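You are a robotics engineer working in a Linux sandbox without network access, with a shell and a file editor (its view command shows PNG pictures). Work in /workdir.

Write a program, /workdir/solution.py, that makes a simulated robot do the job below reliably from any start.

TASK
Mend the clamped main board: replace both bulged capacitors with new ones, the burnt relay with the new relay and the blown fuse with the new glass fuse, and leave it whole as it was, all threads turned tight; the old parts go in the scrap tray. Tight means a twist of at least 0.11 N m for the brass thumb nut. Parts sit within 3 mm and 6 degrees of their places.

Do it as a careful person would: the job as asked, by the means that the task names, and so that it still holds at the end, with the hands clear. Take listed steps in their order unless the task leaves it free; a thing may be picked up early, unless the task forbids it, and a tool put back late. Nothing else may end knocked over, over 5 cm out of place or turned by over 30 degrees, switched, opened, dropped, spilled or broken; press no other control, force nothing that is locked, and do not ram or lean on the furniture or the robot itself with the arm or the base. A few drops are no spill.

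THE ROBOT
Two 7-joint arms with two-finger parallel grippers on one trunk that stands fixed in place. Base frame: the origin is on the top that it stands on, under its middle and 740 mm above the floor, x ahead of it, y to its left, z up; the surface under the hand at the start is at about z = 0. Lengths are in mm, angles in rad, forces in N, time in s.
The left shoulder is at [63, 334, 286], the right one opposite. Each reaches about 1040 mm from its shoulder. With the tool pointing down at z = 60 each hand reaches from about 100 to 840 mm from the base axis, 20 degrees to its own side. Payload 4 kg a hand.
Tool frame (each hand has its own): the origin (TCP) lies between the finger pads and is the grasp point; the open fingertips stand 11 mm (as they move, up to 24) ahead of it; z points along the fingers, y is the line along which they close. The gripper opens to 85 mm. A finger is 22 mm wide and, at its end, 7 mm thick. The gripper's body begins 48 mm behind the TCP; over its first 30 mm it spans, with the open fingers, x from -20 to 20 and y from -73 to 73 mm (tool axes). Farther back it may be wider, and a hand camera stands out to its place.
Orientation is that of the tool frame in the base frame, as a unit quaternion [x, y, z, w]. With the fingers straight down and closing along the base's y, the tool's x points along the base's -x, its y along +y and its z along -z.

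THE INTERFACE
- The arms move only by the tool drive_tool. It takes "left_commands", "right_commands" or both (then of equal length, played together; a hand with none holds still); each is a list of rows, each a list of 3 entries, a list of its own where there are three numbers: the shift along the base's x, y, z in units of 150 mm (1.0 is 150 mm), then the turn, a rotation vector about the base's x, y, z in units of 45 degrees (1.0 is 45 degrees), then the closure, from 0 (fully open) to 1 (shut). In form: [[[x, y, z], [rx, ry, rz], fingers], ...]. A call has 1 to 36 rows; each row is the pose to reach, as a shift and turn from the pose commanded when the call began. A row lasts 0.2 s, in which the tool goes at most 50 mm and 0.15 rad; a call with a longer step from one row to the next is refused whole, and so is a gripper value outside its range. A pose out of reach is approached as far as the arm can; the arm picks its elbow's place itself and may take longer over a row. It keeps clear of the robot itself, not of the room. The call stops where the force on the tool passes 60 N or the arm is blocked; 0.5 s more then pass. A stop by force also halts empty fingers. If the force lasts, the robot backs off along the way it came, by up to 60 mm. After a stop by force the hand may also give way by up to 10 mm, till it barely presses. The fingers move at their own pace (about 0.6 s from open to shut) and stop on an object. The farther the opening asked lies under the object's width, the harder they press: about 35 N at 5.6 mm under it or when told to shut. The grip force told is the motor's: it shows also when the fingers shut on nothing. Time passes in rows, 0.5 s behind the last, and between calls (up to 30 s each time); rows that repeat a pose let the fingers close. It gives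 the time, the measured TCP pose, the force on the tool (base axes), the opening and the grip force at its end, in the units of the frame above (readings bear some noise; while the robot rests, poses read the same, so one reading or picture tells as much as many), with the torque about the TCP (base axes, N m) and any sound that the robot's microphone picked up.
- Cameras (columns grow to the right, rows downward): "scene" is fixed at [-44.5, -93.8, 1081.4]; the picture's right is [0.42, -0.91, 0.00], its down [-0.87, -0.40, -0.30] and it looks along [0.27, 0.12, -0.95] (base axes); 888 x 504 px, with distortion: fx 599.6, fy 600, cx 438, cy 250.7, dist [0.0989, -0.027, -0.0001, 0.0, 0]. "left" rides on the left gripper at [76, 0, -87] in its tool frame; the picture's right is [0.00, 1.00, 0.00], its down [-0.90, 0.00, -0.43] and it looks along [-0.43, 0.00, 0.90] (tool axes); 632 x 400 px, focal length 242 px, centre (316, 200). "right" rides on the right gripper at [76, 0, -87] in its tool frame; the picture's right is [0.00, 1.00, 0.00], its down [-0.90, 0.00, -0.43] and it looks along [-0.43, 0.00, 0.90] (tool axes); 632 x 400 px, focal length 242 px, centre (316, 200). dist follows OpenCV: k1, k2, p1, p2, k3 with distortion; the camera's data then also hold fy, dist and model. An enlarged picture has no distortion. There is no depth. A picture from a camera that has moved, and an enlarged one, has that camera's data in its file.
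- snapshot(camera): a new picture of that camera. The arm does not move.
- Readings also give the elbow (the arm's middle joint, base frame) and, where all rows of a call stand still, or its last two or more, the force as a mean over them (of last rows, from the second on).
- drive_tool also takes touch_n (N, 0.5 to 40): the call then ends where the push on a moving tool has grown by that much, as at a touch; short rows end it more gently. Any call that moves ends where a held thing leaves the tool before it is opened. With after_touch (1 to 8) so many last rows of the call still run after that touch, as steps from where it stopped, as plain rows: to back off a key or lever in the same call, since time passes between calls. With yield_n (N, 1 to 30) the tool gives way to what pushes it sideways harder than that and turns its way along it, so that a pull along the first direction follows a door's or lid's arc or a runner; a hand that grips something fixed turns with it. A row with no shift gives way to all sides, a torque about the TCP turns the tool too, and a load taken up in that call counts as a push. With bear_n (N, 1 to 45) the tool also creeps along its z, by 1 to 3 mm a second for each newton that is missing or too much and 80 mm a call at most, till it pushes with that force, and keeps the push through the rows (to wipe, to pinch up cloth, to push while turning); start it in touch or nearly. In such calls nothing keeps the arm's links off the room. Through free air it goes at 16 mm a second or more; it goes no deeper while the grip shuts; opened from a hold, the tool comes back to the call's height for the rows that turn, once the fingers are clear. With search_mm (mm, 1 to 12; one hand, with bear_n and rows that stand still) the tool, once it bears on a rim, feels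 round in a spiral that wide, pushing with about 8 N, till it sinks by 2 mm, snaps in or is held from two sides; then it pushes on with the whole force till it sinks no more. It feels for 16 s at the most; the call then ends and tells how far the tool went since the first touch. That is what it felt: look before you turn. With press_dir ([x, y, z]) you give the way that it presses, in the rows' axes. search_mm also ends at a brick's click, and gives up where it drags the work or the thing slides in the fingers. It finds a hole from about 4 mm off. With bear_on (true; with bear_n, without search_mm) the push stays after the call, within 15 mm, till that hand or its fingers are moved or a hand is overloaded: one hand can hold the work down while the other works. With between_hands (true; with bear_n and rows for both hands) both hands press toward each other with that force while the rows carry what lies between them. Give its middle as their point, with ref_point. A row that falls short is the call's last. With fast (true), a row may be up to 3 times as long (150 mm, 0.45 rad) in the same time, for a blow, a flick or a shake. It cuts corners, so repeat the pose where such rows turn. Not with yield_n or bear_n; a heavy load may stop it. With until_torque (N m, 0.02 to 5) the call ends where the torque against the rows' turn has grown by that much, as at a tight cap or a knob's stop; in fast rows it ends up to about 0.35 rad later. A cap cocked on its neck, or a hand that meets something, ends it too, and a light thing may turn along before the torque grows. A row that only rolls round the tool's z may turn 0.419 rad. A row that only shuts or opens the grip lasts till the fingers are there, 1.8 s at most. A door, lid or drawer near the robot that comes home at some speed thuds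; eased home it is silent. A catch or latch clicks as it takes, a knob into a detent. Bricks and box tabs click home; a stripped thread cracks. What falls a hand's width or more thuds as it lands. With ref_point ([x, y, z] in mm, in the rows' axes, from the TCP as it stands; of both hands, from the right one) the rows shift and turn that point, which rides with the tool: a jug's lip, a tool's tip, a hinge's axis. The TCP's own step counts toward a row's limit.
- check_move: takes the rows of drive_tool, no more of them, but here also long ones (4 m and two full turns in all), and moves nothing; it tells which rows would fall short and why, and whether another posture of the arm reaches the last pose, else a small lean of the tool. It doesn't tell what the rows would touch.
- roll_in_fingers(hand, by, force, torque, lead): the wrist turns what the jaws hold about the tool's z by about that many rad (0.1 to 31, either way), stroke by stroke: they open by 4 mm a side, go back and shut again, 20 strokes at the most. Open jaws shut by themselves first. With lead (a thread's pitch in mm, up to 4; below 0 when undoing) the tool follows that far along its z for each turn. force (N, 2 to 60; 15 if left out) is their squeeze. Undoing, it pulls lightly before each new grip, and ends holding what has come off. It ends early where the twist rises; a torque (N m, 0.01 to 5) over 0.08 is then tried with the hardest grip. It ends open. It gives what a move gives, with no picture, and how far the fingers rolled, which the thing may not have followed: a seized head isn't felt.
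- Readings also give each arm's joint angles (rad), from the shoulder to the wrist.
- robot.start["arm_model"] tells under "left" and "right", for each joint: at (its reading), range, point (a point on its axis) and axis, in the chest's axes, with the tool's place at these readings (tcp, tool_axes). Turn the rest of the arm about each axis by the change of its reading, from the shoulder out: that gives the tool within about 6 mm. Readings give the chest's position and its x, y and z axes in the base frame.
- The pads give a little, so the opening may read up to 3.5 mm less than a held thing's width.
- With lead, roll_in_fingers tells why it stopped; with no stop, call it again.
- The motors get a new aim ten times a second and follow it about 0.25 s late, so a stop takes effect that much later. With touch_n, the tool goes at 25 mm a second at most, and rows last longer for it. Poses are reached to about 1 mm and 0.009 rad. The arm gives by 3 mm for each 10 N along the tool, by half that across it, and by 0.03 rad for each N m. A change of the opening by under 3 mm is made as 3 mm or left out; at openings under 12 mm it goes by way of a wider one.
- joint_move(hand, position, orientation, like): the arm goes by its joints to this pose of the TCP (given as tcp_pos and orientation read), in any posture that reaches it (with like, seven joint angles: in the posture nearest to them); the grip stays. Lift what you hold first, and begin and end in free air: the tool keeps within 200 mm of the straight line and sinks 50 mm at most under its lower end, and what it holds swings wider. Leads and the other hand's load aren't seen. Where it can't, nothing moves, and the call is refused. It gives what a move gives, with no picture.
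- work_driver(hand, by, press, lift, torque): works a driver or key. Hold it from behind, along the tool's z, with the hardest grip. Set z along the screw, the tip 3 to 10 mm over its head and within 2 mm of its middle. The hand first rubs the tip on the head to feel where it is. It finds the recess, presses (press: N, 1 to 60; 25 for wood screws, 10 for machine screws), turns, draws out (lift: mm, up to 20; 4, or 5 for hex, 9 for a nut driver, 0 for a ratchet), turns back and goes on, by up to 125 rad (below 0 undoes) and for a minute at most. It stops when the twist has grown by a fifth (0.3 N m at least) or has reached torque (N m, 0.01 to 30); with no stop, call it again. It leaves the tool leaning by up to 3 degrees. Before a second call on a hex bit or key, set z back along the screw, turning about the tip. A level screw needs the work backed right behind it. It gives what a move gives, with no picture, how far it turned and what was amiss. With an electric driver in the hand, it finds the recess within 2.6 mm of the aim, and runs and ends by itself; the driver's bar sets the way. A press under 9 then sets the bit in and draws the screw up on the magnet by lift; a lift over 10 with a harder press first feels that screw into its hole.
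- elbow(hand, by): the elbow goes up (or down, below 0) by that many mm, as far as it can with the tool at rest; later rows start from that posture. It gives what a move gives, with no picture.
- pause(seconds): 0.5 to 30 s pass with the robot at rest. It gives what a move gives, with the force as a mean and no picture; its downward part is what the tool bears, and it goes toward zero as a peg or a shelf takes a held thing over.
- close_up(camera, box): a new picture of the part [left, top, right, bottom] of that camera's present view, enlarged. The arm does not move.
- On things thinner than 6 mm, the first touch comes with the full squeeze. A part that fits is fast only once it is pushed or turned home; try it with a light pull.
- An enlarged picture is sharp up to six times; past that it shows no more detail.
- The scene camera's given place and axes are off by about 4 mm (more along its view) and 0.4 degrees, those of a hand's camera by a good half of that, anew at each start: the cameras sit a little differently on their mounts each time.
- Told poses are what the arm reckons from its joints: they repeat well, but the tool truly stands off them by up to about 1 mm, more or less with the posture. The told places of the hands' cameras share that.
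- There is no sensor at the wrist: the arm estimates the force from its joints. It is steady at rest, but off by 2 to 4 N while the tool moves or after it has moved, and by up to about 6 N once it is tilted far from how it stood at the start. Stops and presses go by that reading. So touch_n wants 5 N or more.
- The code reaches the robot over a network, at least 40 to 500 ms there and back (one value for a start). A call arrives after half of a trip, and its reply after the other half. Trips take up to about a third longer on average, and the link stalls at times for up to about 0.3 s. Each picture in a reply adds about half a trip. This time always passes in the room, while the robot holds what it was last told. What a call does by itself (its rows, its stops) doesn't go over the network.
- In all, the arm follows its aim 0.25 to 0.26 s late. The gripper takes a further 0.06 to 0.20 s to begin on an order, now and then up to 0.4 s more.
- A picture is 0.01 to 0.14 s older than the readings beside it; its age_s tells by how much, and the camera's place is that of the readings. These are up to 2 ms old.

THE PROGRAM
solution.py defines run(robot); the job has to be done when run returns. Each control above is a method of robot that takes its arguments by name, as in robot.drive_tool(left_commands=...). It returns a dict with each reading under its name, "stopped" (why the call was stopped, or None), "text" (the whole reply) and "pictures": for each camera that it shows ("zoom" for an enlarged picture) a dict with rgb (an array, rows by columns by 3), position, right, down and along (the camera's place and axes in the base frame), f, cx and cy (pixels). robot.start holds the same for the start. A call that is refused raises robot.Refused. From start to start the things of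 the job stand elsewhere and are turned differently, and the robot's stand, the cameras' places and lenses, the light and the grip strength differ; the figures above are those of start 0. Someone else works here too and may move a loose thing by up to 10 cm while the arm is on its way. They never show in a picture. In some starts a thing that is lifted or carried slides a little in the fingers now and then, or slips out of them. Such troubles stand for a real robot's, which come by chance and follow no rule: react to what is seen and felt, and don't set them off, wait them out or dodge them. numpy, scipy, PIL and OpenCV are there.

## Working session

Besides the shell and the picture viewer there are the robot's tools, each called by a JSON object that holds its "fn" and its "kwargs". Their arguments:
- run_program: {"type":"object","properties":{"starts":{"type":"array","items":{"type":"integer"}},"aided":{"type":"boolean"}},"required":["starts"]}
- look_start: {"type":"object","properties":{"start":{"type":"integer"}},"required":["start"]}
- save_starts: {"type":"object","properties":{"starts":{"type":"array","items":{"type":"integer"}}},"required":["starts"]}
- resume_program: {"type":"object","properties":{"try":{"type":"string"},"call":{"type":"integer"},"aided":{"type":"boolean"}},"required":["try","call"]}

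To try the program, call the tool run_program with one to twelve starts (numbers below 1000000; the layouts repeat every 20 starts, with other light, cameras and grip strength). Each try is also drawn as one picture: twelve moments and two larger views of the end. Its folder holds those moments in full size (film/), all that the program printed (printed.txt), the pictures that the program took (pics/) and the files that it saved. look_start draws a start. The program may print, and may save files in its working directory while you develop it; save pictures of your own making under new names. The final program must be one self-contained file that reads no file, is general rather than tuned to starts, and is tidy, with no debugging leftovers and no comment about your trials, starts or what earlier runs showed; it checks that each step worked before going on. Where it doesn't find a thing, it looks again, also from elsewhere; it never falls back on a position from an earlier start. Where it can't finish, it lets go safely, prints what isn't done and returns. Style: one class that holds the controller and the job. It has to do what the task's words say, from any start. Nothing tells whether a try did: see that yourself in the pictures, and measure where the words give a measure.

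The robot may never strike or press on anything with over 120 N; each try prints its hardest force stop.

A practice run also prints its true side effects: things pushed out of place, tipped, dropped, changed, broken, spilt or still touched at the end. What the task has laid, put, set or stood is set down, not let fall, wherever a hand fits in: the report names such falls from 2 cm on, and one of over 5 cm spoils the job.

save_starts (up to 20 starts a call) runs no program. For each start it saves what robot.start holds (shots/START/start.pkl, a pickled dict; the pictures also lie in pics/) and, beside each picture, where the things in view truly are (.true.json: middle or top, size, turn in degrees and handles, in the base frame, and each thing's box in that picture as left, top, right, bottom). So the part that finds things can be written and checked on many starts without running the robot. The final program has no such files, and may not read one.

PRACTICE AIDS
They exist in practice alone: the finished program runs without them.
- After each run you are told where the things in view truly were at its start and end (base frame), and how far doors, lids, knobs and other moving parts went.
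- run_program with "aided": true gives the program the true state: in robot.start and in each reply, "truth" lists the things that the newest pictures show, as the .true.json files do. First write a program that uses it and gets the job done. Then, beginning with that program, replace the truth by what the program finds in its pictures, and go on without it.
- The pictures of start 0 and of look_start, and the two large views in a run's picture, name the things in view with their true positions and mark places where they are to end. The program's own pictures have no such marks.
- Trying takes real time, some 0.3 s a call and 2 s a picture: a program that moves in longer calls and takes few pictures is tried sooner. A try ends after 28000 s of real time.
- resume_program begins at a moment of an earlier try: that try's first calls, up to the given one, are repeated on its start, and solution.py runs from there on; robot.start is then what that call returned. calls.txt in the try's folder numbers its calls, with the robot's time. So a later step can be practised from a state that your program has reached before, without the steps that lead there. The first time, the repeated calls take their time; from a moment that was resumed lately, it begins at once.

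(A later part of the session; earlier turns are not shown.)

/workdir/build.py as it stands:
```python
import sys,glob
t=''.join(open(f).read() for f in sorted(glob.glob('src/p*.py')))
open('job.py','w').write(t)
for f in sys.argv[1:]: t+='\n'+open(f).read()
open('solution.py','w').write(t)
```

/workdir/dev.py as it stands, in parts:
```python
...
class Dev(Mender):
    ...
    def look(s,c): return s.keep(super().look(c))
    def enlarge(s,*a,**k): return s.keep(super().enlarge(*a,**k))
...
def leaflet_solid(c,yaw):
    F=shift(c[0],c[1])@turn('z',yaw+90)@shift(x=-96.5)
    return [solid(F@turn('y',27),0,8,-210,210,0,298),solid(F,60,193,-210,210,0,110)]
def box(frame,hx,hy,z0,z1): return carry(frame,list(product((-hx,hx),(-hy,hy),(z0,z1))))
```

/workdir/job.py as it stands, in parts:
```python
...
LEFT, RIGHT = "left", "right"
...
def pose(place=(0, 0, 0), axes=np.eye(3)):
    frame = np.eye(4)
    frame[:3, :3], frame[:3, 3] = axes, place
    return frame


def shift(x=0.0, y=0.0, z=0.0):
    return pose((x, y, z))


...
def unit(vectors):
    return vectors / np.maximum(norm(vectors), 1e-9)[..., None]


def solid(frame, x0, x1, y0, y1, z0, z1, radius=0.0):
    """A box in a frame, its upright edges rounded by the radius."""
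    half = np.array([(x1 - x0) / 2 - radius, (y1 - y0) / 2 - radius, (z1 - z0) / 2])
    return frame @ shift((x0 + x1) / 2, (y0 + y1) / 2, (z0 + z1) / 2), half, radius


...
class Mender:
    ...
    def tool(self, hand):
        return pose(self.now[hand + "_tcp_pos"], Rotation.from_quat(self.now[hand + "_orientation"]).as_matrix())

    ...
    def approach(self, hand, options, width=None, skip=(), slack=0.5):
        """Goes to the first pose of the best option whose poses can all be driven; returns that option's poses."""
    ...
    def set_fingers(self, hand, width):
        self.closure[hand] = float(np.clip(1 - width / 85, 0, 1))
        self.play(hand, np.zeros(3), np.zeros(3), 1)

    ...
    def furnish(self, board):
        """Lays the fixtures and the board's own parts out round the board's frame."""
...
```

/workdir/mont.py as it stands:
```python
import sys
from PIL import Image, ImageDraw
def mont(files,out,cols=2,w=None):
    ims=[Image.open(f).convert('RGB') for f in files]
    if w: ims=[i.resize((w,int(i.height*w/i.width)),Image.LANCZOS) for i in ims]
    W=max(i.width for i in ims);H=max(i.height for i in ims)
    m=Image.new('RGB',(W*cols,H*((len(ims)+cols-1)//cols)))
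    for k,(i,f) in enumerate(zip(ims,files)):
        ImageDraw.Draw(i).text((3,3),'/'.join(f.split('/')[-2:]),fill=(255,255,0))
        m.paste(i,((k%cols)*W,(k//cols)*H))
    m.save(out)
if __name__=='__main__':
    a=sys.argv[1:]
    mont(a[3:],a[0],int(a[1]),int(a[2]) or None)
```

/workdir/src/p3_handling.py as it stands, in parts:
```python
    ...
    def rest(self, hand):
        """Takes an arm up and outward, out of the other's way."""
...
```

{"fn": "run_program", "kwargs": {"starts": [102,106,107,109,113,116], "aided": true}}

```text
start 102: the program ran to its end; ended at 376 s after 144 calls; force stops 0; side effects: none; picture: runs/011_start102/film.png
truly, at the start (base frame, mm): shield cover middle [190.0, 80.0, 60.0], turned -90.0 degrees; filter capacitor middle [318.0, -221.0, 11.0], turned -88.0 degrees; filter capacitor middle [88.0, -160.0, 11.0], turned 125.0 degrees; relay middle [100.0, -61.0, 7.0], turned -79.0 degrees; glass fuse middle [144.0, -180.0, 31.0], turned -90.0 degrees; brass thumb nut middle [190.0, 169.0, 90.0], turned -90.0 degrees; brass thumb nut middle [190.0, -9.0, 90.0], turned -90.0 degrees; blown fuse middle [141.0, 80.0, 46.0], turned -90.0 degrees; scrap top [320.0, 330.0, 4.0], turned -90.0 degrees; main board leaflet middle [497.0, 15.0, 133.0], turned -82.0 degrees; television leaflet middle [529.0, 680.0, 133.0], turned -90.0 degrees; magnet sleeve middle [380.0, 590.0, 15.0], turned -90.0 degrees; button board middle [311.0, 630.0, 28.0], turned -90.0 degrees; lock ring middle [380.0, 515.0, 6.0], turned -90.0 degrees; yoke clamp middle [380.0, 661.0, 5.0], turned -90.0 degrees; six-pole ring middle [235.0, 520.0, 21.0], turned -90.0 degrees
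truly, at the end (base frame, mm): shield cover middle [450.0, -340.0, 24.0], turned -135.0 degrees; filter capacitor middle [318.0, -221.0, 11.0], turned -88.0 degrees; filter capacitor middle [190.0, 98.0, 52.0], turned -90.0 degrees; filter capacitor middle [88.0, -160.0, 11.0], turned 125.0 degrees; relay middle [100.0, -61.0, 7.0], turned -79.0 degrees; glass fuse middle [144.0, -180.0, 31.0], turned -90.0 degrees; brass thumb nut middle [210.0, 260.0, 7.0], turned -92.0 degrees; brass thumb nut middle [360.0, -100.0, 7.0], turned -92.0 degrees; bulged capacitor middle [190.0, 134.0, 52.0], turned -90.0 degrees; bulged capacitor middle [190.0, 62.0, 52.0], turned -90.0 degrees; burnt relay middle [190.0, 26.0, 45.0], turned -90.0 degrees; blown fuse middle [141.0, 80.0, 46.0], turned -90.0 degrees; scrap top [320.0, 330.0, 4.0], turned -90.0 degrees; main board leaflet middle [497.0, 15.0, 133.0], turned -82.0 degrees; scrap tray middle [320.0, 330.0, 14.0], turned -90.0 degrees
FAIL x the right arm was held up: stopped (right hand): the arm was blocked; the commanded pose is now the measured one
FAIL survey the right hand has no free way
FAIL survey the right hand has no free way
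calls 144 t 375.6 real 547

start 106: the program ran to its end; ended at 383 s after 147 calls; force stops 0; side effects: none; picture: runs/011_start106/film.png
truly, at the start (base frame, mm): shield cover middle [290.0, 80.0, 60.0], turned -90.0 degrees; filter capacitor middle [486.0, -91.0, 11.0], turned -89.0 degrees; filter capacitor middle [292.0, -101.0, 11.0], turned 111.0 degrees; relay middle [345.0, -103.0, 7.0], turned -6.0 degrees; glass fuse middle [244.0, -180.0, 31.0], turned -90.0 degrees; brass thumb nut middle [290.0, 169.0, 90.0], turned -90.0 degrees; brass thumb nut middle [290.0, -9.0, 90.0], turned -90.0 degrees; blown fuse middle [241.0, 80.0, 46.0], turned -90.0 degrees; scrap top [420.0, 330.0, 4.0], turned -90.0 degrees; scrap tray middle [420.0, 330.0, 14.0], turned -90.0 degrees; main board leaflet middle [621.0, 4.0, 133.0], turned -90.0 degrees; six-pole ring middle [335.0, 520.0, 21.0], turned -90.0 degrees; four-pole ring middle [255.0, 520.0, 21.0], turned -90.0 degrees; lock ring middle [480.0, 515.0, 6.0], turned -90.0 degrees
truly, at the end (base frame, mm): shield cover middle [284.0, 89.0, 65.0], turned -90.0 degrees; filter capacitor middle [486.0, -91.0, 11.0], turned -89.0 degrees; filter capacitor middle [292.0, -101.0, 11.0], turned 111.0 degrees; relay middle [345.0, -103.0, 7.0], turned -6.0 degrees; glass fuse middle [244.0, -180.0, 31.0], turned -90.0 degrees; brass thumb nut middle [250.0, 289.0, 7.0], turned -91.0 degrees; brass thumb nut middle [161.0, -11.0, 7.0], turned -91.0 degrees; blown fuse middle [241.0, 80.0, 46.0], turned -90.0 degrees; scrap top [420.0, 330.0, 4.0], turned -90.0 degrees; scrap tray middle [420.0, 330.0, 14.0], turned -90.0 degrees; main board leaflet middle [621.0, 4.0, 133.0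], turned -90.0 degrees
FAIL survey the right hand has no free way
FAIL hold cover the cover slipped out of the right hand
calls 147 t 382.9 real 519

start 107: the program ran to its end; ended at 430 s after 138 calls; force stops 0; side effects: mb shield is still touched; picture: runs/011_start107/film.png
truly, at the start (base frame, mm): shield cover middle [290.0, 180.0, 60.0], turned -90.0 degrees; filter capacitor middle [164.0, -2.0, 11.0], turned 85.0 degrees; filter capacitor middle [196.0, -154.0, 11.0], turned -27.0 degrees; relay middle [202.0, 115.0, 7.0], turned 118.0 degrees; glass fuse middle [244.0, -80.0, 31.0], turned -90.0 degrees; brass thumb nut middle [290.0, 269.0, 90.0], turned -90.0 degrees; brass thumb nut middle [290.0, 91.0, 90.0], turned -90.0 degrees; blown fuse middle [241.0, 180.0, 46.0], turned -90.0 degrees; scrap top [420.0, 430.0, 4.0], turned -90.0 degrees; main board leaflet middle [584.0, 40.0, 133.0], turned -84.0 degrees; six-pole ring middle [335.0, 620.0, 21.0], turned -90.0 degrees; scrap tray middle [420.0, 430.0, 14.0], turned -90.0 degrees; lock ring middle [480.0, 615.0, 6.0], turned -90.0 degrees; four-pole ring middle [255.0, 620.0, 21.0], turned -90.0 degrees; purity ring middle [335.0, 690.0, 21.0], turned -90.0 degrees; button board middle [411.0, 730.0, 28.0], turned -90.0 degrees
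truly, at the end (base frame, mm): shield cover middle [537.0, 315.0, 517.0], turned -90.0 degrees; filter capacitor middle [164.0, -2.0, 11.0], turned 85.0 degrees; filter capacitor middle [290.0, 198.0, 52.0], turned -90.0 degrees; filter capacitor middle [196.0, -154.0, 11.0], turned -27.0 degrees; relay middle [202.0, 115.0, 7.0], turned 118.0 degrees; glass fuse middle [244.0, -80.0, 31.0], turned -90.0 degrees; brass thumb nut middle [160.0, 210.0, 7.0], turned -47.0 degrees; brass thumb nut middle [321.0, 174.0, 44.0], turned 90.0 degrees; bulged capacitor middle [290.0, 234.0, 52.0], turned -90.0 degrees; bulged capacitor middle [290.0, 162.0, 52.0], turned -90.0 degrees; burnt relay middle [290.0, 126.0, 45.0], turned -90.0 degrees; blown fuse middle [241.0, 180.0, 46.0], turned -90.0 degrees; scrap top [420.0, 430.0, 4.0], turned -90.0 degrees
FAIL survey the right hand has no free way
FAIL survey the right hand has no free way
FAIL hold left nut the right nut slipped out of the right hand
FAIL hold cover the right arm could not swing: it found no way there; nothing moved
FAIL open the right arm could not swing: it found no way there; nothing moved
calls 138 t 428.1 real 589

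start 109: the program ran to its end; ended at 363 s after 151 calls; force stops 0; side effects: none; picture: runs/011_start109/film.png
truly, at the start (base frame, mm): shield cover middle [190.0, 30.0, 60.0], turned -90.0 degrees; filter capacitor middle [124.0, -136.0, 11.0], turned -28.0 degrees; filter capacitor middle [386.0, -262.0, 11.0], turned 127.0 degrees; relay middle [83.0, 21.0, 7.0], turned -80.0 degrees; glass fuse middle [144.0, -230.0, 31.0], turned -90.0 degrees; brass thumb nut middle [190.0, 119.0, 90.0], turned -90.0 degrees; brass thumb nut middle [190.0, -59.0, 90.0], turned -90.0 degrees; blown fuse middle [141.0, 30.0, 46.0], turned -90.0 degrees; scrap top [320.0, 280.0, 4.0], turned -90.0 degrees; main board leaflet middle [519.0, -30.0, 133.0], turned -90.0 degrees; lock ring middle [380.0, 465.0, 6.0], turned -90.0 degrees; television leaflet middle [528.0, 630.0, 133.0], turned -90.0 degrees; scrap tray middle [320.0, 280.0, 14.0], turned -90.0 degrees; magnet sleeve middle [380.0, 540.0, 15.0], turned -90.0 degrees; button board middle [311.0, 580.0, 28.0], turned -90.0 degrees; six-pole ring middle [235.0, 470.0, 21.0], turned -90.0 degrees
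truly, at the end (base frame, mm): shield cover middle [510.0, -420.0, 24.0], turned -90.0 degrees; filter capacitor middle [124.0, -136.0, 11.0], turned -28.0 degrees; filter capacitor middle [190.0, 48.0, 52.0], turned -90.0 degrees; filter capacitor middle [386.0, -262.0, 11.0], turned 127.0 degrees; relay middle [83.0, 21.0, 7.0], turned -80.0 degrees; glass fuse middle [144.0, -230.0, 31.0], turned -90.0 degrees; brass thumb nut middle [226.0, 61.0, 43.0], turned 121.0 degrees; brass thumb nut middle [359.0, -361.0, 7.0], turned -95.0 degrees; bulged capacitor middle [190.0, 84.0, 52.0], turned -90.0 degrees; bulged capacitor middle [190.0, 12.0, 52.0], turned -90.0 degrees; burnt relay middle [190.0, -24.0, 45.0], turned -90.0 degrees; blown fuse middle [141.0, 30.0, 46.0], turned -90.0 degrees; scrap top [320.0, 280.0, 4.0], turned -90.0 degrees; main board leaflet middle [519.0, -30.0, 133.0], turned -90.0 degrees; scrap tray middle [320.0, 280.0, 14.0], turned -90.0 degrees
FAIL x the right arm was held up: stopped (right hand): the arm was blocked; the commanded pose is now the measured one
FAIL survey the right hand has no free way
FAIL nut the left nut slipped out of the right hand
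calls 151 t 362.4 real 491

start 113: the program ran to its end; ended at 396 s after 156 calls; force stops 0; side effects: none; picture: runs/011_start113/film.png
truly, at the start (base frame, mm): shield cover middle [240.0, 30.0, 60.0], turned -90.0 degrees; filter capacitor middle [445.0, -247.0, 11.0], turned 5.0 degrees; filter capacitor middle [292.0, -190.0, 11.0], turned 88.0 degrees; relay middle [195.0, -126.0, 7.0], turned -63.0 degrees; glass fuse middle [194.0, -230.0, 31.0], turned -90.0 degrees; brass thumb nut middle [240.0, 119.0, 90.0], turned -90.0 degrees; brass thumb nut middle [240.0, -59.0, 90.0], turned -90.0 degrees; blown fuse middle [191.0, 30.0, 46.0], turned -90.0 degrees; scrap top [370.0, 280.0, 4.0], turned -90.0 degrees; scrap tray middle [370.0, 280.0, 14.0], turned -90.0 degrees; main board leaflet middle [572.0, 84.0, 133.0], turned -91.0 degrees; lock ring middle [430.0, 465.0, 6.0], turned -90.0 degrees; six-pole ring middle [285.0, 470.0, 21.0], turned -90.0 degrees; four-pole ring middle [205.0, 470.0, 21.0], turned -90.0 degrees; magnet sleeve middle [430.0, 540.0, 15.0], turned -90.0 degrees; purity ring middle [285.0, 540.0, 21.0], turned -90.0 degrees
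truly, at the end (base frame, mm): shield cover middle [591.0, -300.0, 24.0], turned -90.0 degrees; filter capacitor middle [445.0, -247.0, 11.0], turned 5.0 degrees; filter capacitor middle [240.0, 48.0, 52.0], turned -90.0 degrees; filter capacitor middle [292.0, -190.0, 11.0], turned 88.0 degrees; relay middle [195.0, -126.0, 7.0], turned -63.0 degrees; glass fuse middle [194.0, -230.0, 31.0], turned -90.0 degrees; brass thumb nut middle [231.0, 240.0, 7.0], turned -95.0 degrees; brass thumb nut middle [349.0, -331.0, 7.0], turned -95.0 degrees; bulged capacitor middle [240.0, 84.0, 52.0], turned -90.0 degrees; bulged capacitor middle [240.0, 12.0, 52.0], turned -90.0 degrees; burnt relay middle [240.0, -24.0, 45.0], turned -90.0 degrees; blown fuse middle [191.0, 30.0, 46.0], turned -90.0 degrees; scrap top [370.0, 280.0, 4.0], turned -90.0 degrees; main board leaflet middle [572.0, 84.0, 133.0], turned -91.0 degrees; scrap tray middle [370.0, 280.0, 14.0], turned -90.0 degrees
FAIL survey the right hand has no free way
calls 156 t 395.6 real 556

start 116: the program ran to its end; ended at 392 s after 159 calls; force stops 0; side effects: none; picture: runs/011_start116/film.png
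truly, at the start (base frame, mm): shield cover middle [240.0, 30.0, 60.0], turned -90.0 degrees; filter capacitor middle [293.0, -137.0, 14.0], turned -42.0 degrees; filter capacitor middle [98.0, -122.0, 11.0], turned 121.0 degrees; relay middle [445.0, -269.0, 7.0], turned 122.0 degrees; glass fuse middle [194.0, -230.0, 31.0], turned -90.0 degrees; brass thumb nut middle [240.0, 119.0, 90.0], turned -90.0 degrees; brass thumb nut middle [240.0, -59.0, 90.0], turned -90.0 degrees; blown fuse middle [191.0, 30.0, 46.0], turned -90.0 degrees; scrap top [370.0, 280.0, 4.0], turned -90.0 degrees; main board leaflet middle [538.0, -14.0, 133.0], turned -89.0 degrees; scrap tray middle [370.0, 280.0, 14.0], turned -90.0 degrees; lock ring middle [430.0, 465.0, 6.0], turned -90.0 degrees; magnet sleeve middle [430.0, 540.0, 15.0], turned -90.0 degrees; six-pole ring middle [285.0, 470.0, 21.0], turned -90.0 degrees; television leaflet middle [579.0, 630.0, 133.0], turned -90.0 degrees; button board middle [361.0, 580.0, 28.0], turned -90.0 degrees
truly, at the end (base frame, mm): shield cover middle [500.0, -390.0, 24.0], turned -135.0 degrees; filter capacitor middle [293.0, -137.0, 14.0], turned -42.0 degrees; filter capacitor middle [240.0, 48.0, 52.0], turned -90.0 degrees; filter capacitor middle [98.0, -122.0, 11.0], turned 121.0 degrees; relay middle [445.0, -269.0, 7.0], turned 122.0 degrees; glass fuse middle [194.0, -230.0, 31.0], turned -90.0 degrees; brass thumb nut middle [231.0, 241.0, 7.0], turned -90.0 degrees; brass thumb nut middle [349.0, -360.0, 7.0], turned -90.0 degrees; bulged capacitor middle [240.0, 84.0, 52.0], turned -90.0 degrees; bulged capacitor middle [240.0, 12.0, 52.0], turned -90.0 degrees; burnt relay middle [240.0, -24.0, 45.0], turned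 -90.0 degrees; blown fuse middle [191.0, 30.0, 46.0], turned -90.0 degrees; scrap top [370.0, 280.0, 4.0], turned -90.0 degrees; main board leaflet middle [538.0, -14.0, 133.0], turned -89.0 degrees; scrap tray middle [370.0, 280.0, 14.0], turned -90.0 degrees
FAIL survey the right hand has no free way
calls 159 t 392.2 real 563
```

```bash
cd /workdir; for s in 106 107 109; do echo == $s; grep -B5 -A1 "FAIL.*slipped" runs/011_start$s/log.txt | cut -c1-330; done; echo; grep -B3 -A2 "FAIL.*held up" runs/011_start102/log.txt runs/011_start109/log.txt | cut -c1-330;  grep -B3 -A1 "FAIL.*swing" runs/011_start107/log.txt | head -8| cut -c1-330
```

```text
== 106
[141 t=373 r=503]    drive r 4 [290.4  79.9  97.1] F [-0.6 -0.4 -1.6] Tz 0.03 op 51.8 q [ 0.38  1.39 -1.7   1.7   1.37  1.67 -0.52] 
[142 t=374 r=505]    drive r 3 [289.8  80.2 155.3] F [-2.3 -1.5 -0.8] Tz -0.15 op 51.8 q [ 0.38  1.28 -1.75  1.63  1.26  1.72 -0.49] 
[143 t=374 r=507] pic v016_hold_cover
[144 t=377 r=511]    joint r 0 [289.8  80.  263.3] F [-0.4 -0.1 -1.8] Tz -0.2 op 50.6 q [ 0.39  1.06 -1.77  1.44  1.08  1.8  -0.37] 
[145 t=377 r=512]    joint r 0 [289.5  80.2 263.1] F [-1.7 -0.8 -1.8] Tz -0.14 op 0.0 q [ 0.39  1.06 -1.76  1.44  1.08  1.8  -0.37] STOP stopped (right hand): the held thing left the tool; the commanded pose is now the measured one heard: thud stopped (right hand): the held thing left the tool; the commanded pose is now the meas
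[145 t=377 r=512] FAIL the cover slipped out of the right hand
[146 t=383 r=518]    joint r 0 [316.6  80.2 167. ] F [-1.3 -1.4  1.2] Tz -0.03 op 0.0 q [ 0.35  1.24 -1.71  1.56  1.23  1.71  1.18] 
== 107
[120 t=391 r=528]    drive r 1 [290.1  91.3 113.6] F [1.3 3.1 0. ] Tz 0.29 op 18.9 q [ 0.69  0.7  -0.61  1.66 -2.66 -0.92 -2.17] 
[121 t=397 r=540]    drive r 23 [289.9  90.8 114. ] F [-0.5  1.5 -1.1] Tz 0.15 op 18.9 q [ 0.39  1.28 -1.61  1.65 -1.86 -1.58  2.46] 
[122 t=398 r=542]    drive r 3 [289.9  91.1 118.4] F [ 0.1  1.5 -2.2] Tz 0.14 op 18.9 q [ 0.39  1.27 -1.61  1.65 -1.87 -1.58  2.46] 
[123 t=400 r=544]    drive r 2 [289.8  90.6 159.1] F [-0.2  2.2 -2.2] Tz 0.16 op 18.9 q [ 0.39  1.2  -1.65  1.6  -1.94 -1.63  2.49] 
[124 t=404 r=551]    joint r 0 [375.5 165.3 156.2] F [ 0.4  0.5 -1. ] Tz 0.32 op 0.0 q [ 0.32  1.21 -1.51  1.32 -2.04 -1.37  2.08] STOP stopped (right hand): the held thing left the tool; the commanded pose is now the measured one stopped (right hand): the held thing left the tool; the commanded pose is now the measured one
[124 t=404 r=551] FAIL the right nut slipped out of the right hand
[125 t=406 r=554]    drive r 1 [373.9 165.6 155.9] F [ 0.   1.5 -1.2] Tz 0.33 op 63.7 q [ 0.32  1.21 -1.51  1.32 -2.04 -1.37  2.08] 
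== 109
[69 t=169 r=233]    drive r 1 [189.7 119.2 114. ] F [-2.  -0.7  1.3] Tz -0.12 op 18.4 q [ 1.32  0.59  0.05  1.72 -0.04  0.83 -1.6 ]  stops so far: 1
[70 t=174 r=242]    drive r 23 [189.8 119.  114.3] F [-0.3 -1.4 -1.2] Tz 0.02 op 18.4 q [ 0.61  1.06 -1.34  1.69  1.07  1.31  2.68]  stops so far: 1
[71 t=175 r=244]    drive r 3 [189.8 119.1 119.1] F [ 0.1 -0.4 -0.2] Tz -0.07 op 18.4 q [ 0.6   1.05 -1.35  1.68  1.06  1.32  2.68]  stops so far: 1
[72 t=176 r=245]    drive r 2 [190.  118.8 159.7] F [-0.4 -0.5 -0.9] Tz -0.12 op 18.4 q [ 0.59  0.99 -1.4   1.64  0.99  1.39  2.73]  stops so far: 1
[73 t=178 r=248]    joint r 0 [189.7 118.8 159.5] F [-0.2 -0.5 -0.7] Tz -0.12 op 0.0 q [ 0.59  0.99 -1.4   1.64  0.99  1.39  2.73] STOP stopped (right hand): the held thing left the tool; the commanded pose is now the measured one stops so far: 1 stopped (right hand): the held thing left the tool; the commanded pose is now the m
[73 t=178 r=248] FAIL the left nut slipped out of the right hand
[74 t=179 r=249]    drive r 1 [189.7 118.8 159.5] F [-0.2 -0.5 -0.7] Tz -0.13 op 29.9 q [ 0.59  0.99 -1.4   1.64  0.99  1.39  2.73]  stops so far: 1

runs/011_start102/log.txt-[1 t=4 r=4]    joint r 0 [ 404.6 -393.9  470.3] F [-0.2 -0.1 -0.5] Tz -0.06 op 85.2 q [-0.15  0.12  0.05  1.2  -0.01  1.83  2.01] STOP stopped (right hand): the arm was blocked; the commanded pose is now the measured one the right forearm leant on something, up to 44 N hardest press of base, trunk or ar
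runs/011_start102/log.txt:[1 t=4 r=4] FAIL the right arm was held up: stopped (right hand): the arm was blocked; the commanded pose is now the measured one
runs/011_start102/log.txt-[2 t=6 r=7]    joint l 0 [371.5 479.3 479.3] F [-2.3  1.  -0.1] Tz -0.19 op 85.2 q [-0.42  0.1   0.04  1.2  -0.01  1.84 -2.  ]  the right forearm leant on something, up to 10 N hardest press of base, trunk or arm so far: 34 N stops so far: 1
runs/011_start102/log.txt-[3 t=9 r=10]    joint r 0 [ 434.1 -140.5  322.2] F [-2.1  0.8  1. ] Tz 0.17 op 85.2 q [ 0.33  0.31 -0.27  1.45  0.16  1.44  1.83]  the right forearm leant on something, up to 4 N hardest press of base, trunk or arm so far: 34 N stops so far: 1
--
runs/011_start109/log.txt-[1 t=3 r=4]    joint r 0 [ 394.8 -445.9  466.6] F [-0.4 -0.3  1.9] Tz -0.13 op 85.3 q [-0.34  0.12  0.01  1.22 -0.    1.8   2.04] STOP stopped (right hand): the arm was blocked; the commanded pose is now the measured one the right forearm leant on something, up to 24 N stops so far: 1 stopped (right han
runs/011_start109/log.txt:[1 t=3 r=4] FAIL the right arm was held up: stopped (right hand): the arm was blocked; the commanded pose is now the measured one
runs/011_start109/log.txt-[2 t=7 r=7]    joint l 0 [371.2 479.3 479.1] F [ 1.5  0.6 -0.5] Tz -0.01 op 85.3 q [-0.39  0.1   0.08  1.2  -0.01  1.84 -1.99]  stops so far: 1
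runs/011_start109/log.txt-[3 t=9 r=10]    joint r 0 [ 433.3 -189.9  311.7] F [-0.7 -1.4 -0.7] Tz -0.08 op 85.3 q [ 0.11  0.29 -0.42  1.53  0.2   1.41  1.81]  stops so far: 1
[134 t=420 r=573] pic v014_hold_cover
[135 t=424 r=581]    joint r 0 [289.5 187.4 364.4] F [-0.2  0.9 -1.7] Tz 0.18 op 52.0 q [ 0.78  0.95 -1.58  0.75 -2.02 -1.99  3.01] 
[136 t=428 r=586]    joint r 0 [517.9 302.7 527.7] F [-3.4  3.5 -1. ] Tz -0.34 op 52.0 q [ 0.7   0.73 -1.08  0.97 -1.54 -1.11  2.62] 
[137 t=428 r=588] FAIL the right arm could not swing: it found no way there; nothing moved
[138 t=428 r=589] FAIL the right arm could not swing: it found no way there; nothing moved
```

```bash
cd /workdir && python3 mont.py v/a.png 5 380 runs/011_start1*/v*part*.png runs/011_start1{02,13}/v*foam*.png; ls runs/011_start113
```

```text
calls.txt
film
film.png
log.txt
pics
printed.txt
solution.py
v001_cal_left.pkl
v001_cal_left.png
v002_cal_left.pkl
v002_cal_left.png
v003_cal_left.pkl
v003_cal_left.png
v004_cal_right.pkl
v004_cal_right.png
v005_cal_right.pkl
v005_cal_right.png
v006_cal_right.pkl
v006_cal_right.png
v007_survey.pkl
v007_survey.png
v008_survey.pkl
v008_survey.png
v009_scene.pkl
v009_scene.png
v010_part_capacitor.pkl
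v010_part_capacitor.png
v011_part_capacitor.pkl
v011_part_capacitor.png
v012_part_relay.pkl
v012_part_relay.png
v013_hold_left_nut.pkl
v013_hold_left_nut.png
v014_hold_right_nut.pkl
v014_hold_right_nut.png
v015_glance_cover.pkl
v015_glance_cover.png
v016_hold_cover.pkl
v016_hold_cover.png
v017_hold_cover.pkl
v017_hold_cover.png
v018_open.pkl
v018_open.pngTraceback (most recent call last):
  File "/workdir/mont.py", line 14, in <module>
    mont(a[3:],a[0],int(a[1]),int(a[2]) or None)
    ~~~~^^^^^^^^^^^^^^^^^^^^^^^^^^^^^^^^^^^^^^^^
  File "/workdir/mont.py", line 4, in mont
    ims=[Image.open(f).convert('RGB') for f in files]
         ~~~~~~~~~~^^^
    fp = builtins.open(filename, "rb")
FileNotFoundError: [Errno 2] No such file or directory: 'runs/011_start102/v*foam*.png'
```

View /workdir/v/a.png

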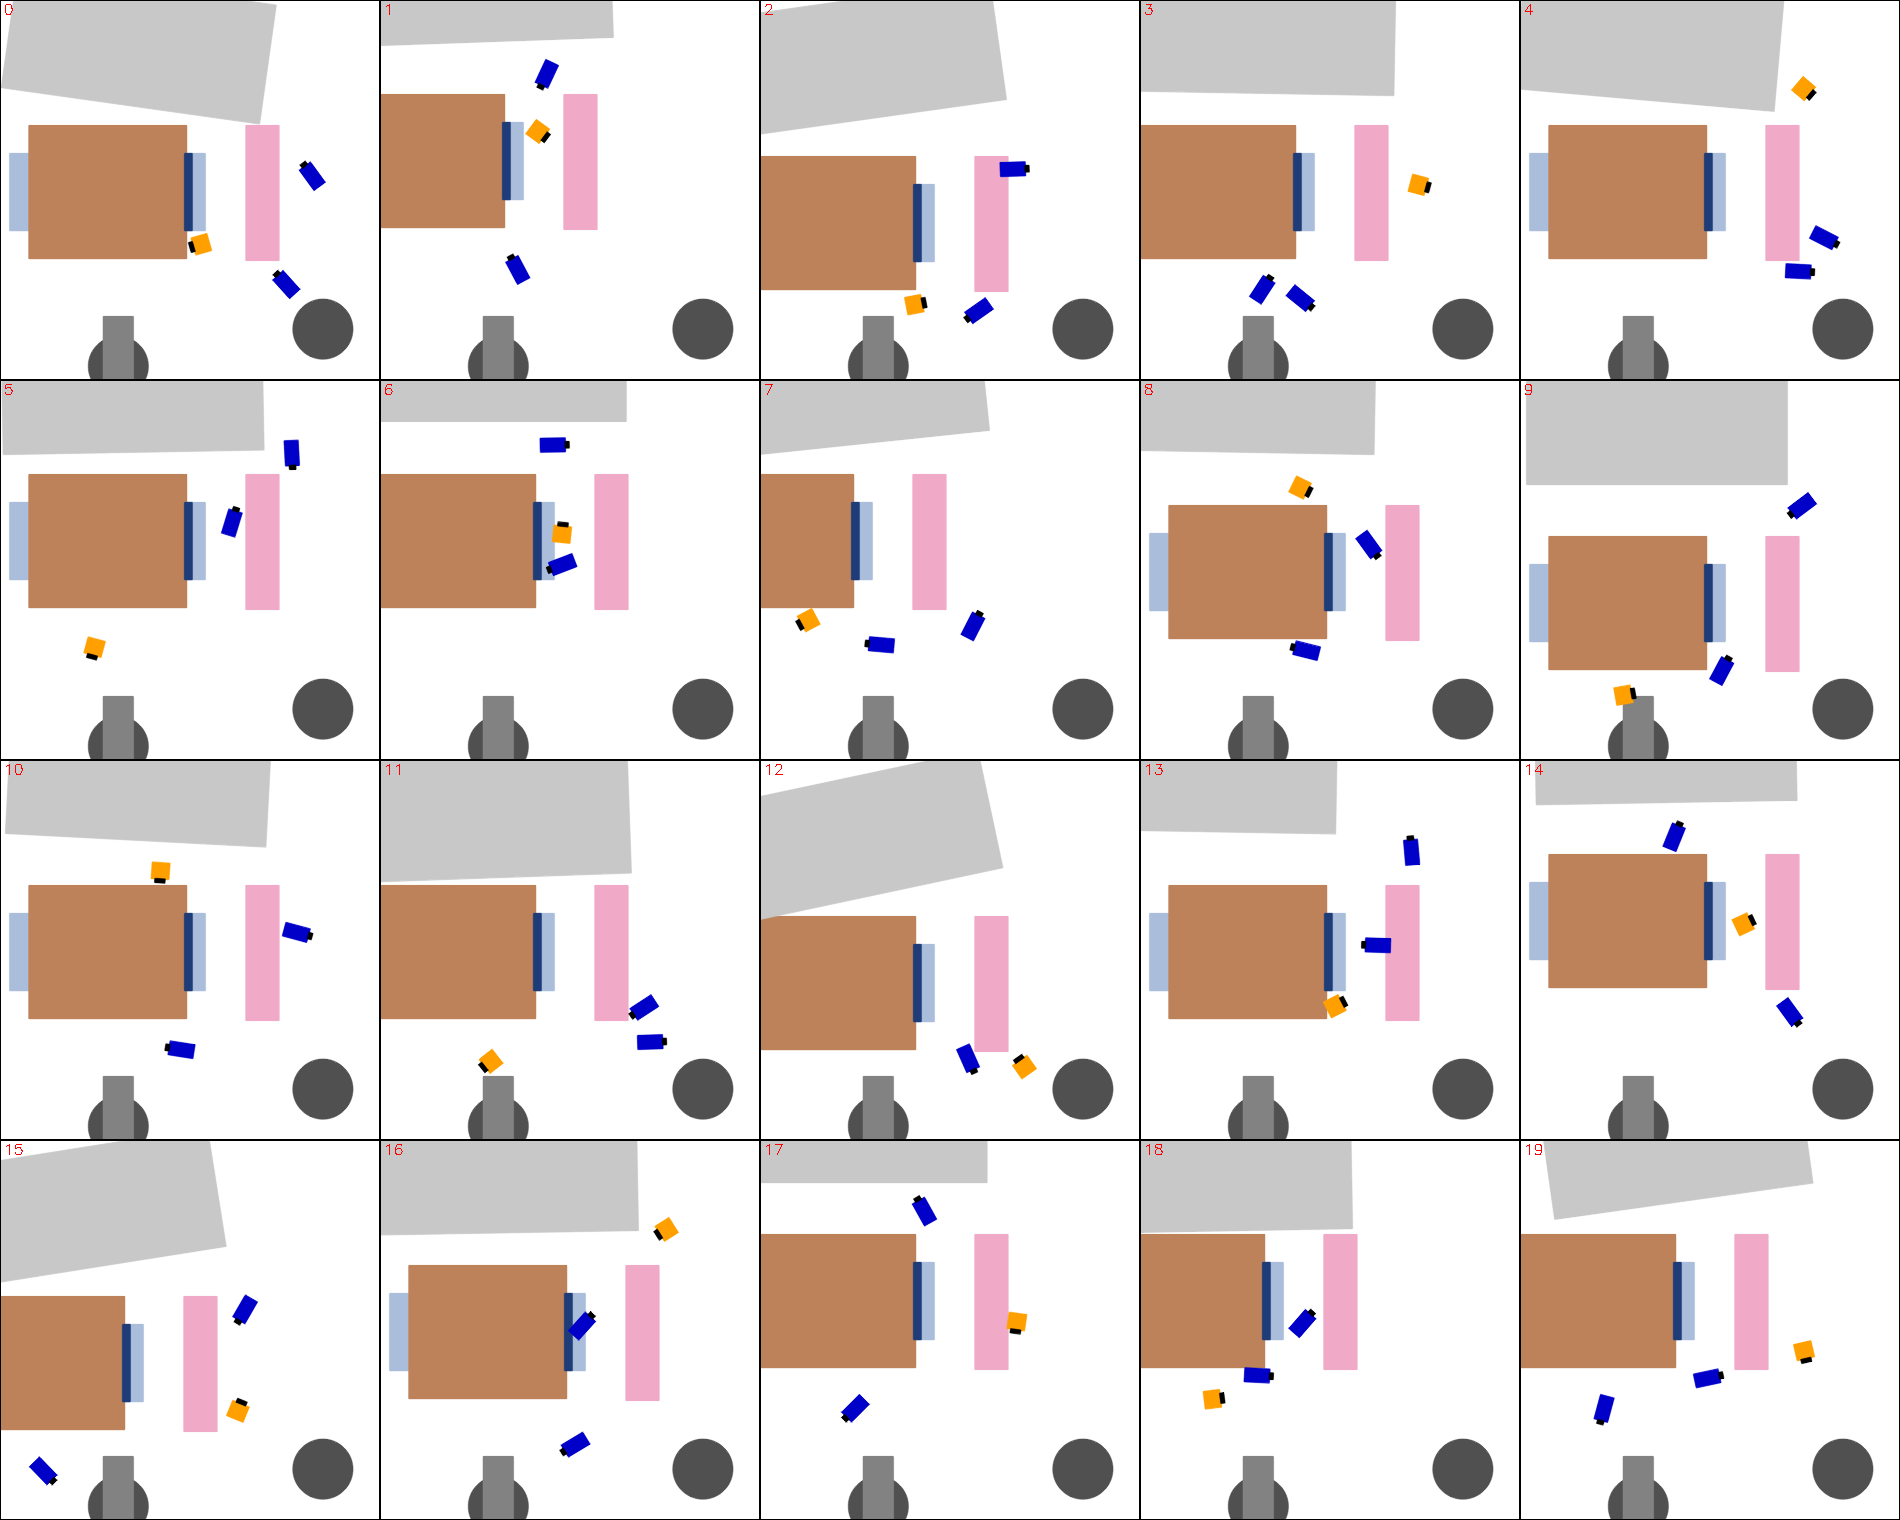

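```bash
cd /workdir && rm v/a.png; python3 mont.py v/a.png 5 380 runs/011_start1*/v*part*.png runs/011_start1{02,13}/v*open*.png
```

```text
(no output)
```

View /workdir/v/a.png

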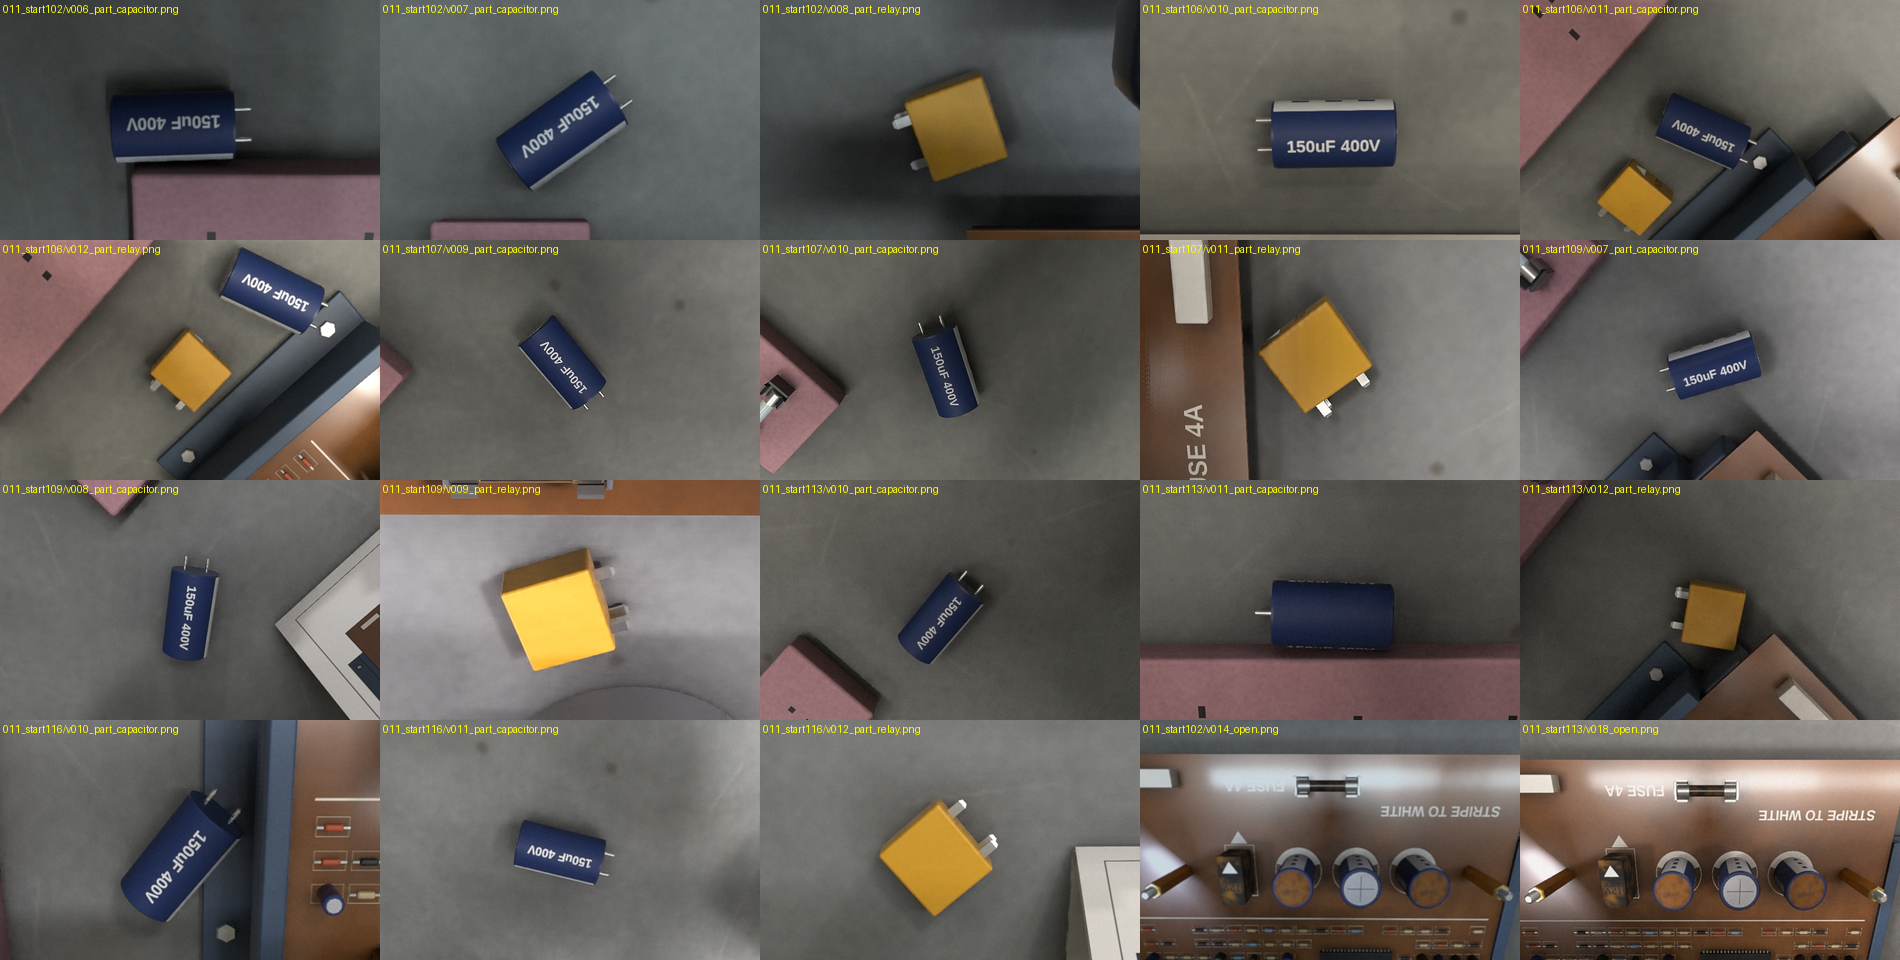

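```bash
cd /workdir && cat > d2.py <<'E'
def aimed(p,z,x):
    z=unit(np.array(z,float)); y=unit(np.cross(z,x)); return pose(p,np.c_[np.cross(y,z),y,z])
def run(robot):
    s=Dev(robot); s.furnish(shift(190,80)); B=s.board
    s.solids['leaflet']=leaflet_solid((497,15),-82); s.solids['low']=[solid(B,-100,300,-330,330,0,36)]; s.solids['shelf']=[solid(B,-100,500,-700,-480,700,1200)]
    def go(h,T,tag=None):
        try: s.approach(h,[(0,[T])])
        except RuntimeError as e: print(tag,e); return
        if tag: s.tag=tag; s.look(h)
    s.rest(LEFT)
    go(RIGHT,aimed((330,-100,600),(0,-1,.6),(0,0,1)),'up_right')
    go(RIGHT,aimed((450,-100,600),(1,-.8,.7),(0,0,1)),'up_corner')
    go(RIGHT,aimed((450,100,600),(1,.3,.7),(0,0,1)),'up_front')
    go(RIGHT,aimed((330,100,500),(0,1,.2),(0,0,1)),'left_side')
    go(RIGHT,aimed((300,0,560),(-1,0.3,.6),(0,0,1)),'head')
    go(RIGHT,aimed((110,-130,80),(-.45,.8,-.5),(0,0,-1)),'mast_low')
    go(RIGHT,aimed((330,-60,330),(0,0,-1),(0,-1,0)))
    go(LEFT,aimed((330,110,330),(0,-1,0.48),(0,0,1))@shift(-76,0,87))
    for w in (0,22,34,64):
        s.set_fingers(RIGHT,w); s.tag=f'grip{w}'; s.enlarge(LEFT,box(s.tool(RIGHT),0,80,-110,25),1.05)
    s.set_fingers(RIGHT,22)
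    go(LEFT,aimed((330,200,400),(0,-1,0.48),(0,0,1))@shift(-76,0,87))
    go(RIGHT,aimed((330,-60,330),(0,0,-1),(-1,0,0))); s.tag='gripside'; s.enlarge(LEFT,box(s.tool(RIGHT),100,0,-220,25),1.05)
E
python3 build.py dev.py d2.py
```

```text
(no output)
```

{"fn": "run_program", "kwargs": {"starts": [2], "aided": true}}

```text
start 2: the program ran to its end; ended at 71 s after 25 calls; force stops 0; side effects: none; picture: runs/012_start2/film.png
truly, at the start (base frame, mm): shield cover middle [190.0, 80.0, 60.0], turned -90.0 degrees; filter capacitor middle [318.0, -220.0, 11.0], turned -88.0 degrees; filter capacitor middle [88.0, -160.0, 11.0], turned 125.0 degrees; relay middle [100.0, -61.0, 7.0], turned -79.0 degrees; glass fuse middle [144.0, -180.0, 31.0], turned -90.0 degrees; brass thumb nut middle [190.0, 169.0, 90.0], turned -90.0 degrees; brass thumb nut middle [190.0, -9.0, 90.0], turned -90.0 degrees; blown fuse middle [141.0, 80.0, 46.0], turned -90.0 degrees; scrap top [320.0, 330.0, 4.0], turned -90.0 degrees; main board leaflet middle [497.0, 15.0, 133.0], turned -82.0 degrees; television leaflet middle [528.0, 680.0, 133.0], turned -90.0 degrees; button board middle [311.0, 630.0, 28.0], turned -90.0 degrees; magnet sleeve middle [380.0, 590.0, 15.0], turned -90.0 degrees; lock ring middle [380.0, 515.0, 6.0], turned -90.0 degrees; six-pole ring middle [235.0, 520.0, 21.0], turned -90.0 degrees; purity ring middle [235.0, 590.0, 21.0], turned -90.0 degrees
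truly, at the end (base frame, mm): shield cover middle [190.0, 80.0, 60.0], turned -90.0 degrees; filter capacitor middle [318.0, -220.0, 11.0], turned -88.0 degrees; filter capacitor middle [88.0, -160.0, 11.0], turned 125.0 degrees; relay middle [100.0, -61.0, 7.0], turned -79.0 degrees; glass fuse middle [144.0, -180.0, 31.0], turned -90.0 degrees; brass thumb nut middle [190.0, 169.0, 90.0], turned -90.0 degrees; brass thumb nut middle [190.0, -9.0, 90.0], turned -90.0 degrees; blown fuse middle [141.0, 80.0, 46.0], turned -90.0 degrees; scrap top [320.0, 330.0, 4.0], turned -90.0 degrees; main board leaflet middle [497.0, 15.0, 133.0], turned -82.0 degrees; scrap tray middle [320.0, 330.0, 14.0], turned -90.0 degrees
up_right the right arm was held up: None
left_side the right hand has no free way
head the right hand has no free way
mast_low the right hand has no free way
None the left arm could not swing: it found no way there; nothing moved
None the left arm could not swing: it found no way there; nothing moved
```

```bash
cd /workdir; cut -c1-260 runs/012_start2/log.txt; rm -f v/a.png; python3 mont.py v/a.png 3 0 runs/012_start2/v*.png
```

```text
[1 t=2 r=2]    joint l 0 [371.4 478.7 479.2] F [-0.9  1.  -0.1] Tz -0.08 op 85.2 q [-0.42  0.1   0.04  1.2  -0.01  1.84 -2.  ] 
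[2 t=8 r=7]    joint r 0 [ 440.7 -314.5  250.6] F [1.7 2.6 1.9] Tz -0.17 op 85.2 q [1.1  0.8  1.02 1.59 0.16 1.42 0.85] 
[3 t=13 r=16]    joint r 0 [ 226.6 -455.4  443.9] F [3.8 2.4 2. ] Tz -0.5 op 85.2 q [ 1.36  1.    1.81  2.05  0.5   1.36 -0.85] 
[4 t=18 r=23]    joint r 0 [ 449.6 -100.3  600.1] F [ 4.2 -0.5  1.3] Tz 0.02 op 85.2 q [ 1.32  0.49  0.25  1.8   1.75  1.96 -2.18] 
[5 t=18 r=23] pic v001_up_corner
[6 t=21 r=26]    joint r 0 [449.6 100.2 600. ] F [ 3.4 -1.5  2.9] Tz 0.65 op 85.2 q [ 1.29  0.45  0.14  1.99  2.4   1.62 -2.65] 
[7 t=21 r=27] pic v002_up_front
[8 t=36 r=48]    joint r 0 [ 481.9 -206.4  441.6] F [3.4 1.5 2.1] Tz -0.38 op 85.2 q [ 1.26  0.32  0.35  1.8   1.15  1.52 -2.44] 
[9 t=40 r=55]    joint r 0 [330.5 -59.6 330.3] F [ 0.7 -0.2  0.4] Tz -0.08 op 85.2 q [ 1.28  0.19  0.61  1.6  -0.11  1.38 -2.23] 
[10 t=44 r=59]    joint l 0 [333.9 153.  322.6] F [-0.3  4.7  1.1] Tz 0.61 op 85.2 q [-0.22  0.63 -0.11  1.77 -0.78  1.82 -2.39] 
[12 t=45 r=62]    drive r 1 [330.3 -59.7 330.1] F [0.8 0.  0.5] Tz -0.09 op 0.0 q [ 1.28  0.19  0.61  1.61 -0.11  1.38 -2.23] 
[13 t=45 r=63] pic v003_grip0
[14 t=47 r=64]    drive r 1 [330.3 -59.7 330. ] F [0.7 0.  0.6] Tz -0.08 op 22.1 q [ 1.28  0.19  0.61  1.61 -0.11  1.38 -2.23] 
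[15 t=47 r=65] pic v004_grip22
[16 t=48 r=66]    drive r 1 [330.3 -59.7 330. ] F [ 0.8 -0.1  0.6] Tz -0.08 op 34.1 q [ 1.28  0.19  0.61  1.61 -0.11  1.38 -2.23] 
[17 t=48 r=67] pic v005_grip34
[18 t=50 r=68]    drive r 1 [330.3 -59.7 330. ] F [1.  0.  0.4] Tz -0.08 op 64.1 q [ 1.28  0.19  0.61  1.61 -0.11  1.38 -2.23] 
[19 t=50 r=70] pic v006_grip64
[20 t=51 r=71]    drive r 1 [330.3 -59.7 330. ] F [0.7 0.2 0.4] Tz -0.09 op 21.6 q [ 1.28  0.19  0.61  1.61 -0.11  1.38 -2.23] 
[21 t=52 r=72]    joint l 0 [334.1 153.4 411.9] F [-0.6  2.9 -0.4] Tz 0.36 op 85.2 q [-0.22  0.49 -0.11  1.67 -0.86  2.   -2.57] 
[23 t=67 r=87]    joint r 0 [419.8  39.  666.2] F [-0.7 -0.3  0.2] Tz 0.08 op 21.6 q [ 0.76  0.46 -0.27  0.1   0.21  2.03  2.32] 
[24 t=71 r=91]    joint r 0 [330.3 -59.9 329.6] F [ 0.8  1.3 -0.3] Tz -0.05 op 21.6 q [ 0.41  0.21 -0.47  1.58  0.09  1.38  2.27] 
[25 t=71 r=92] pic v007_gripside
```

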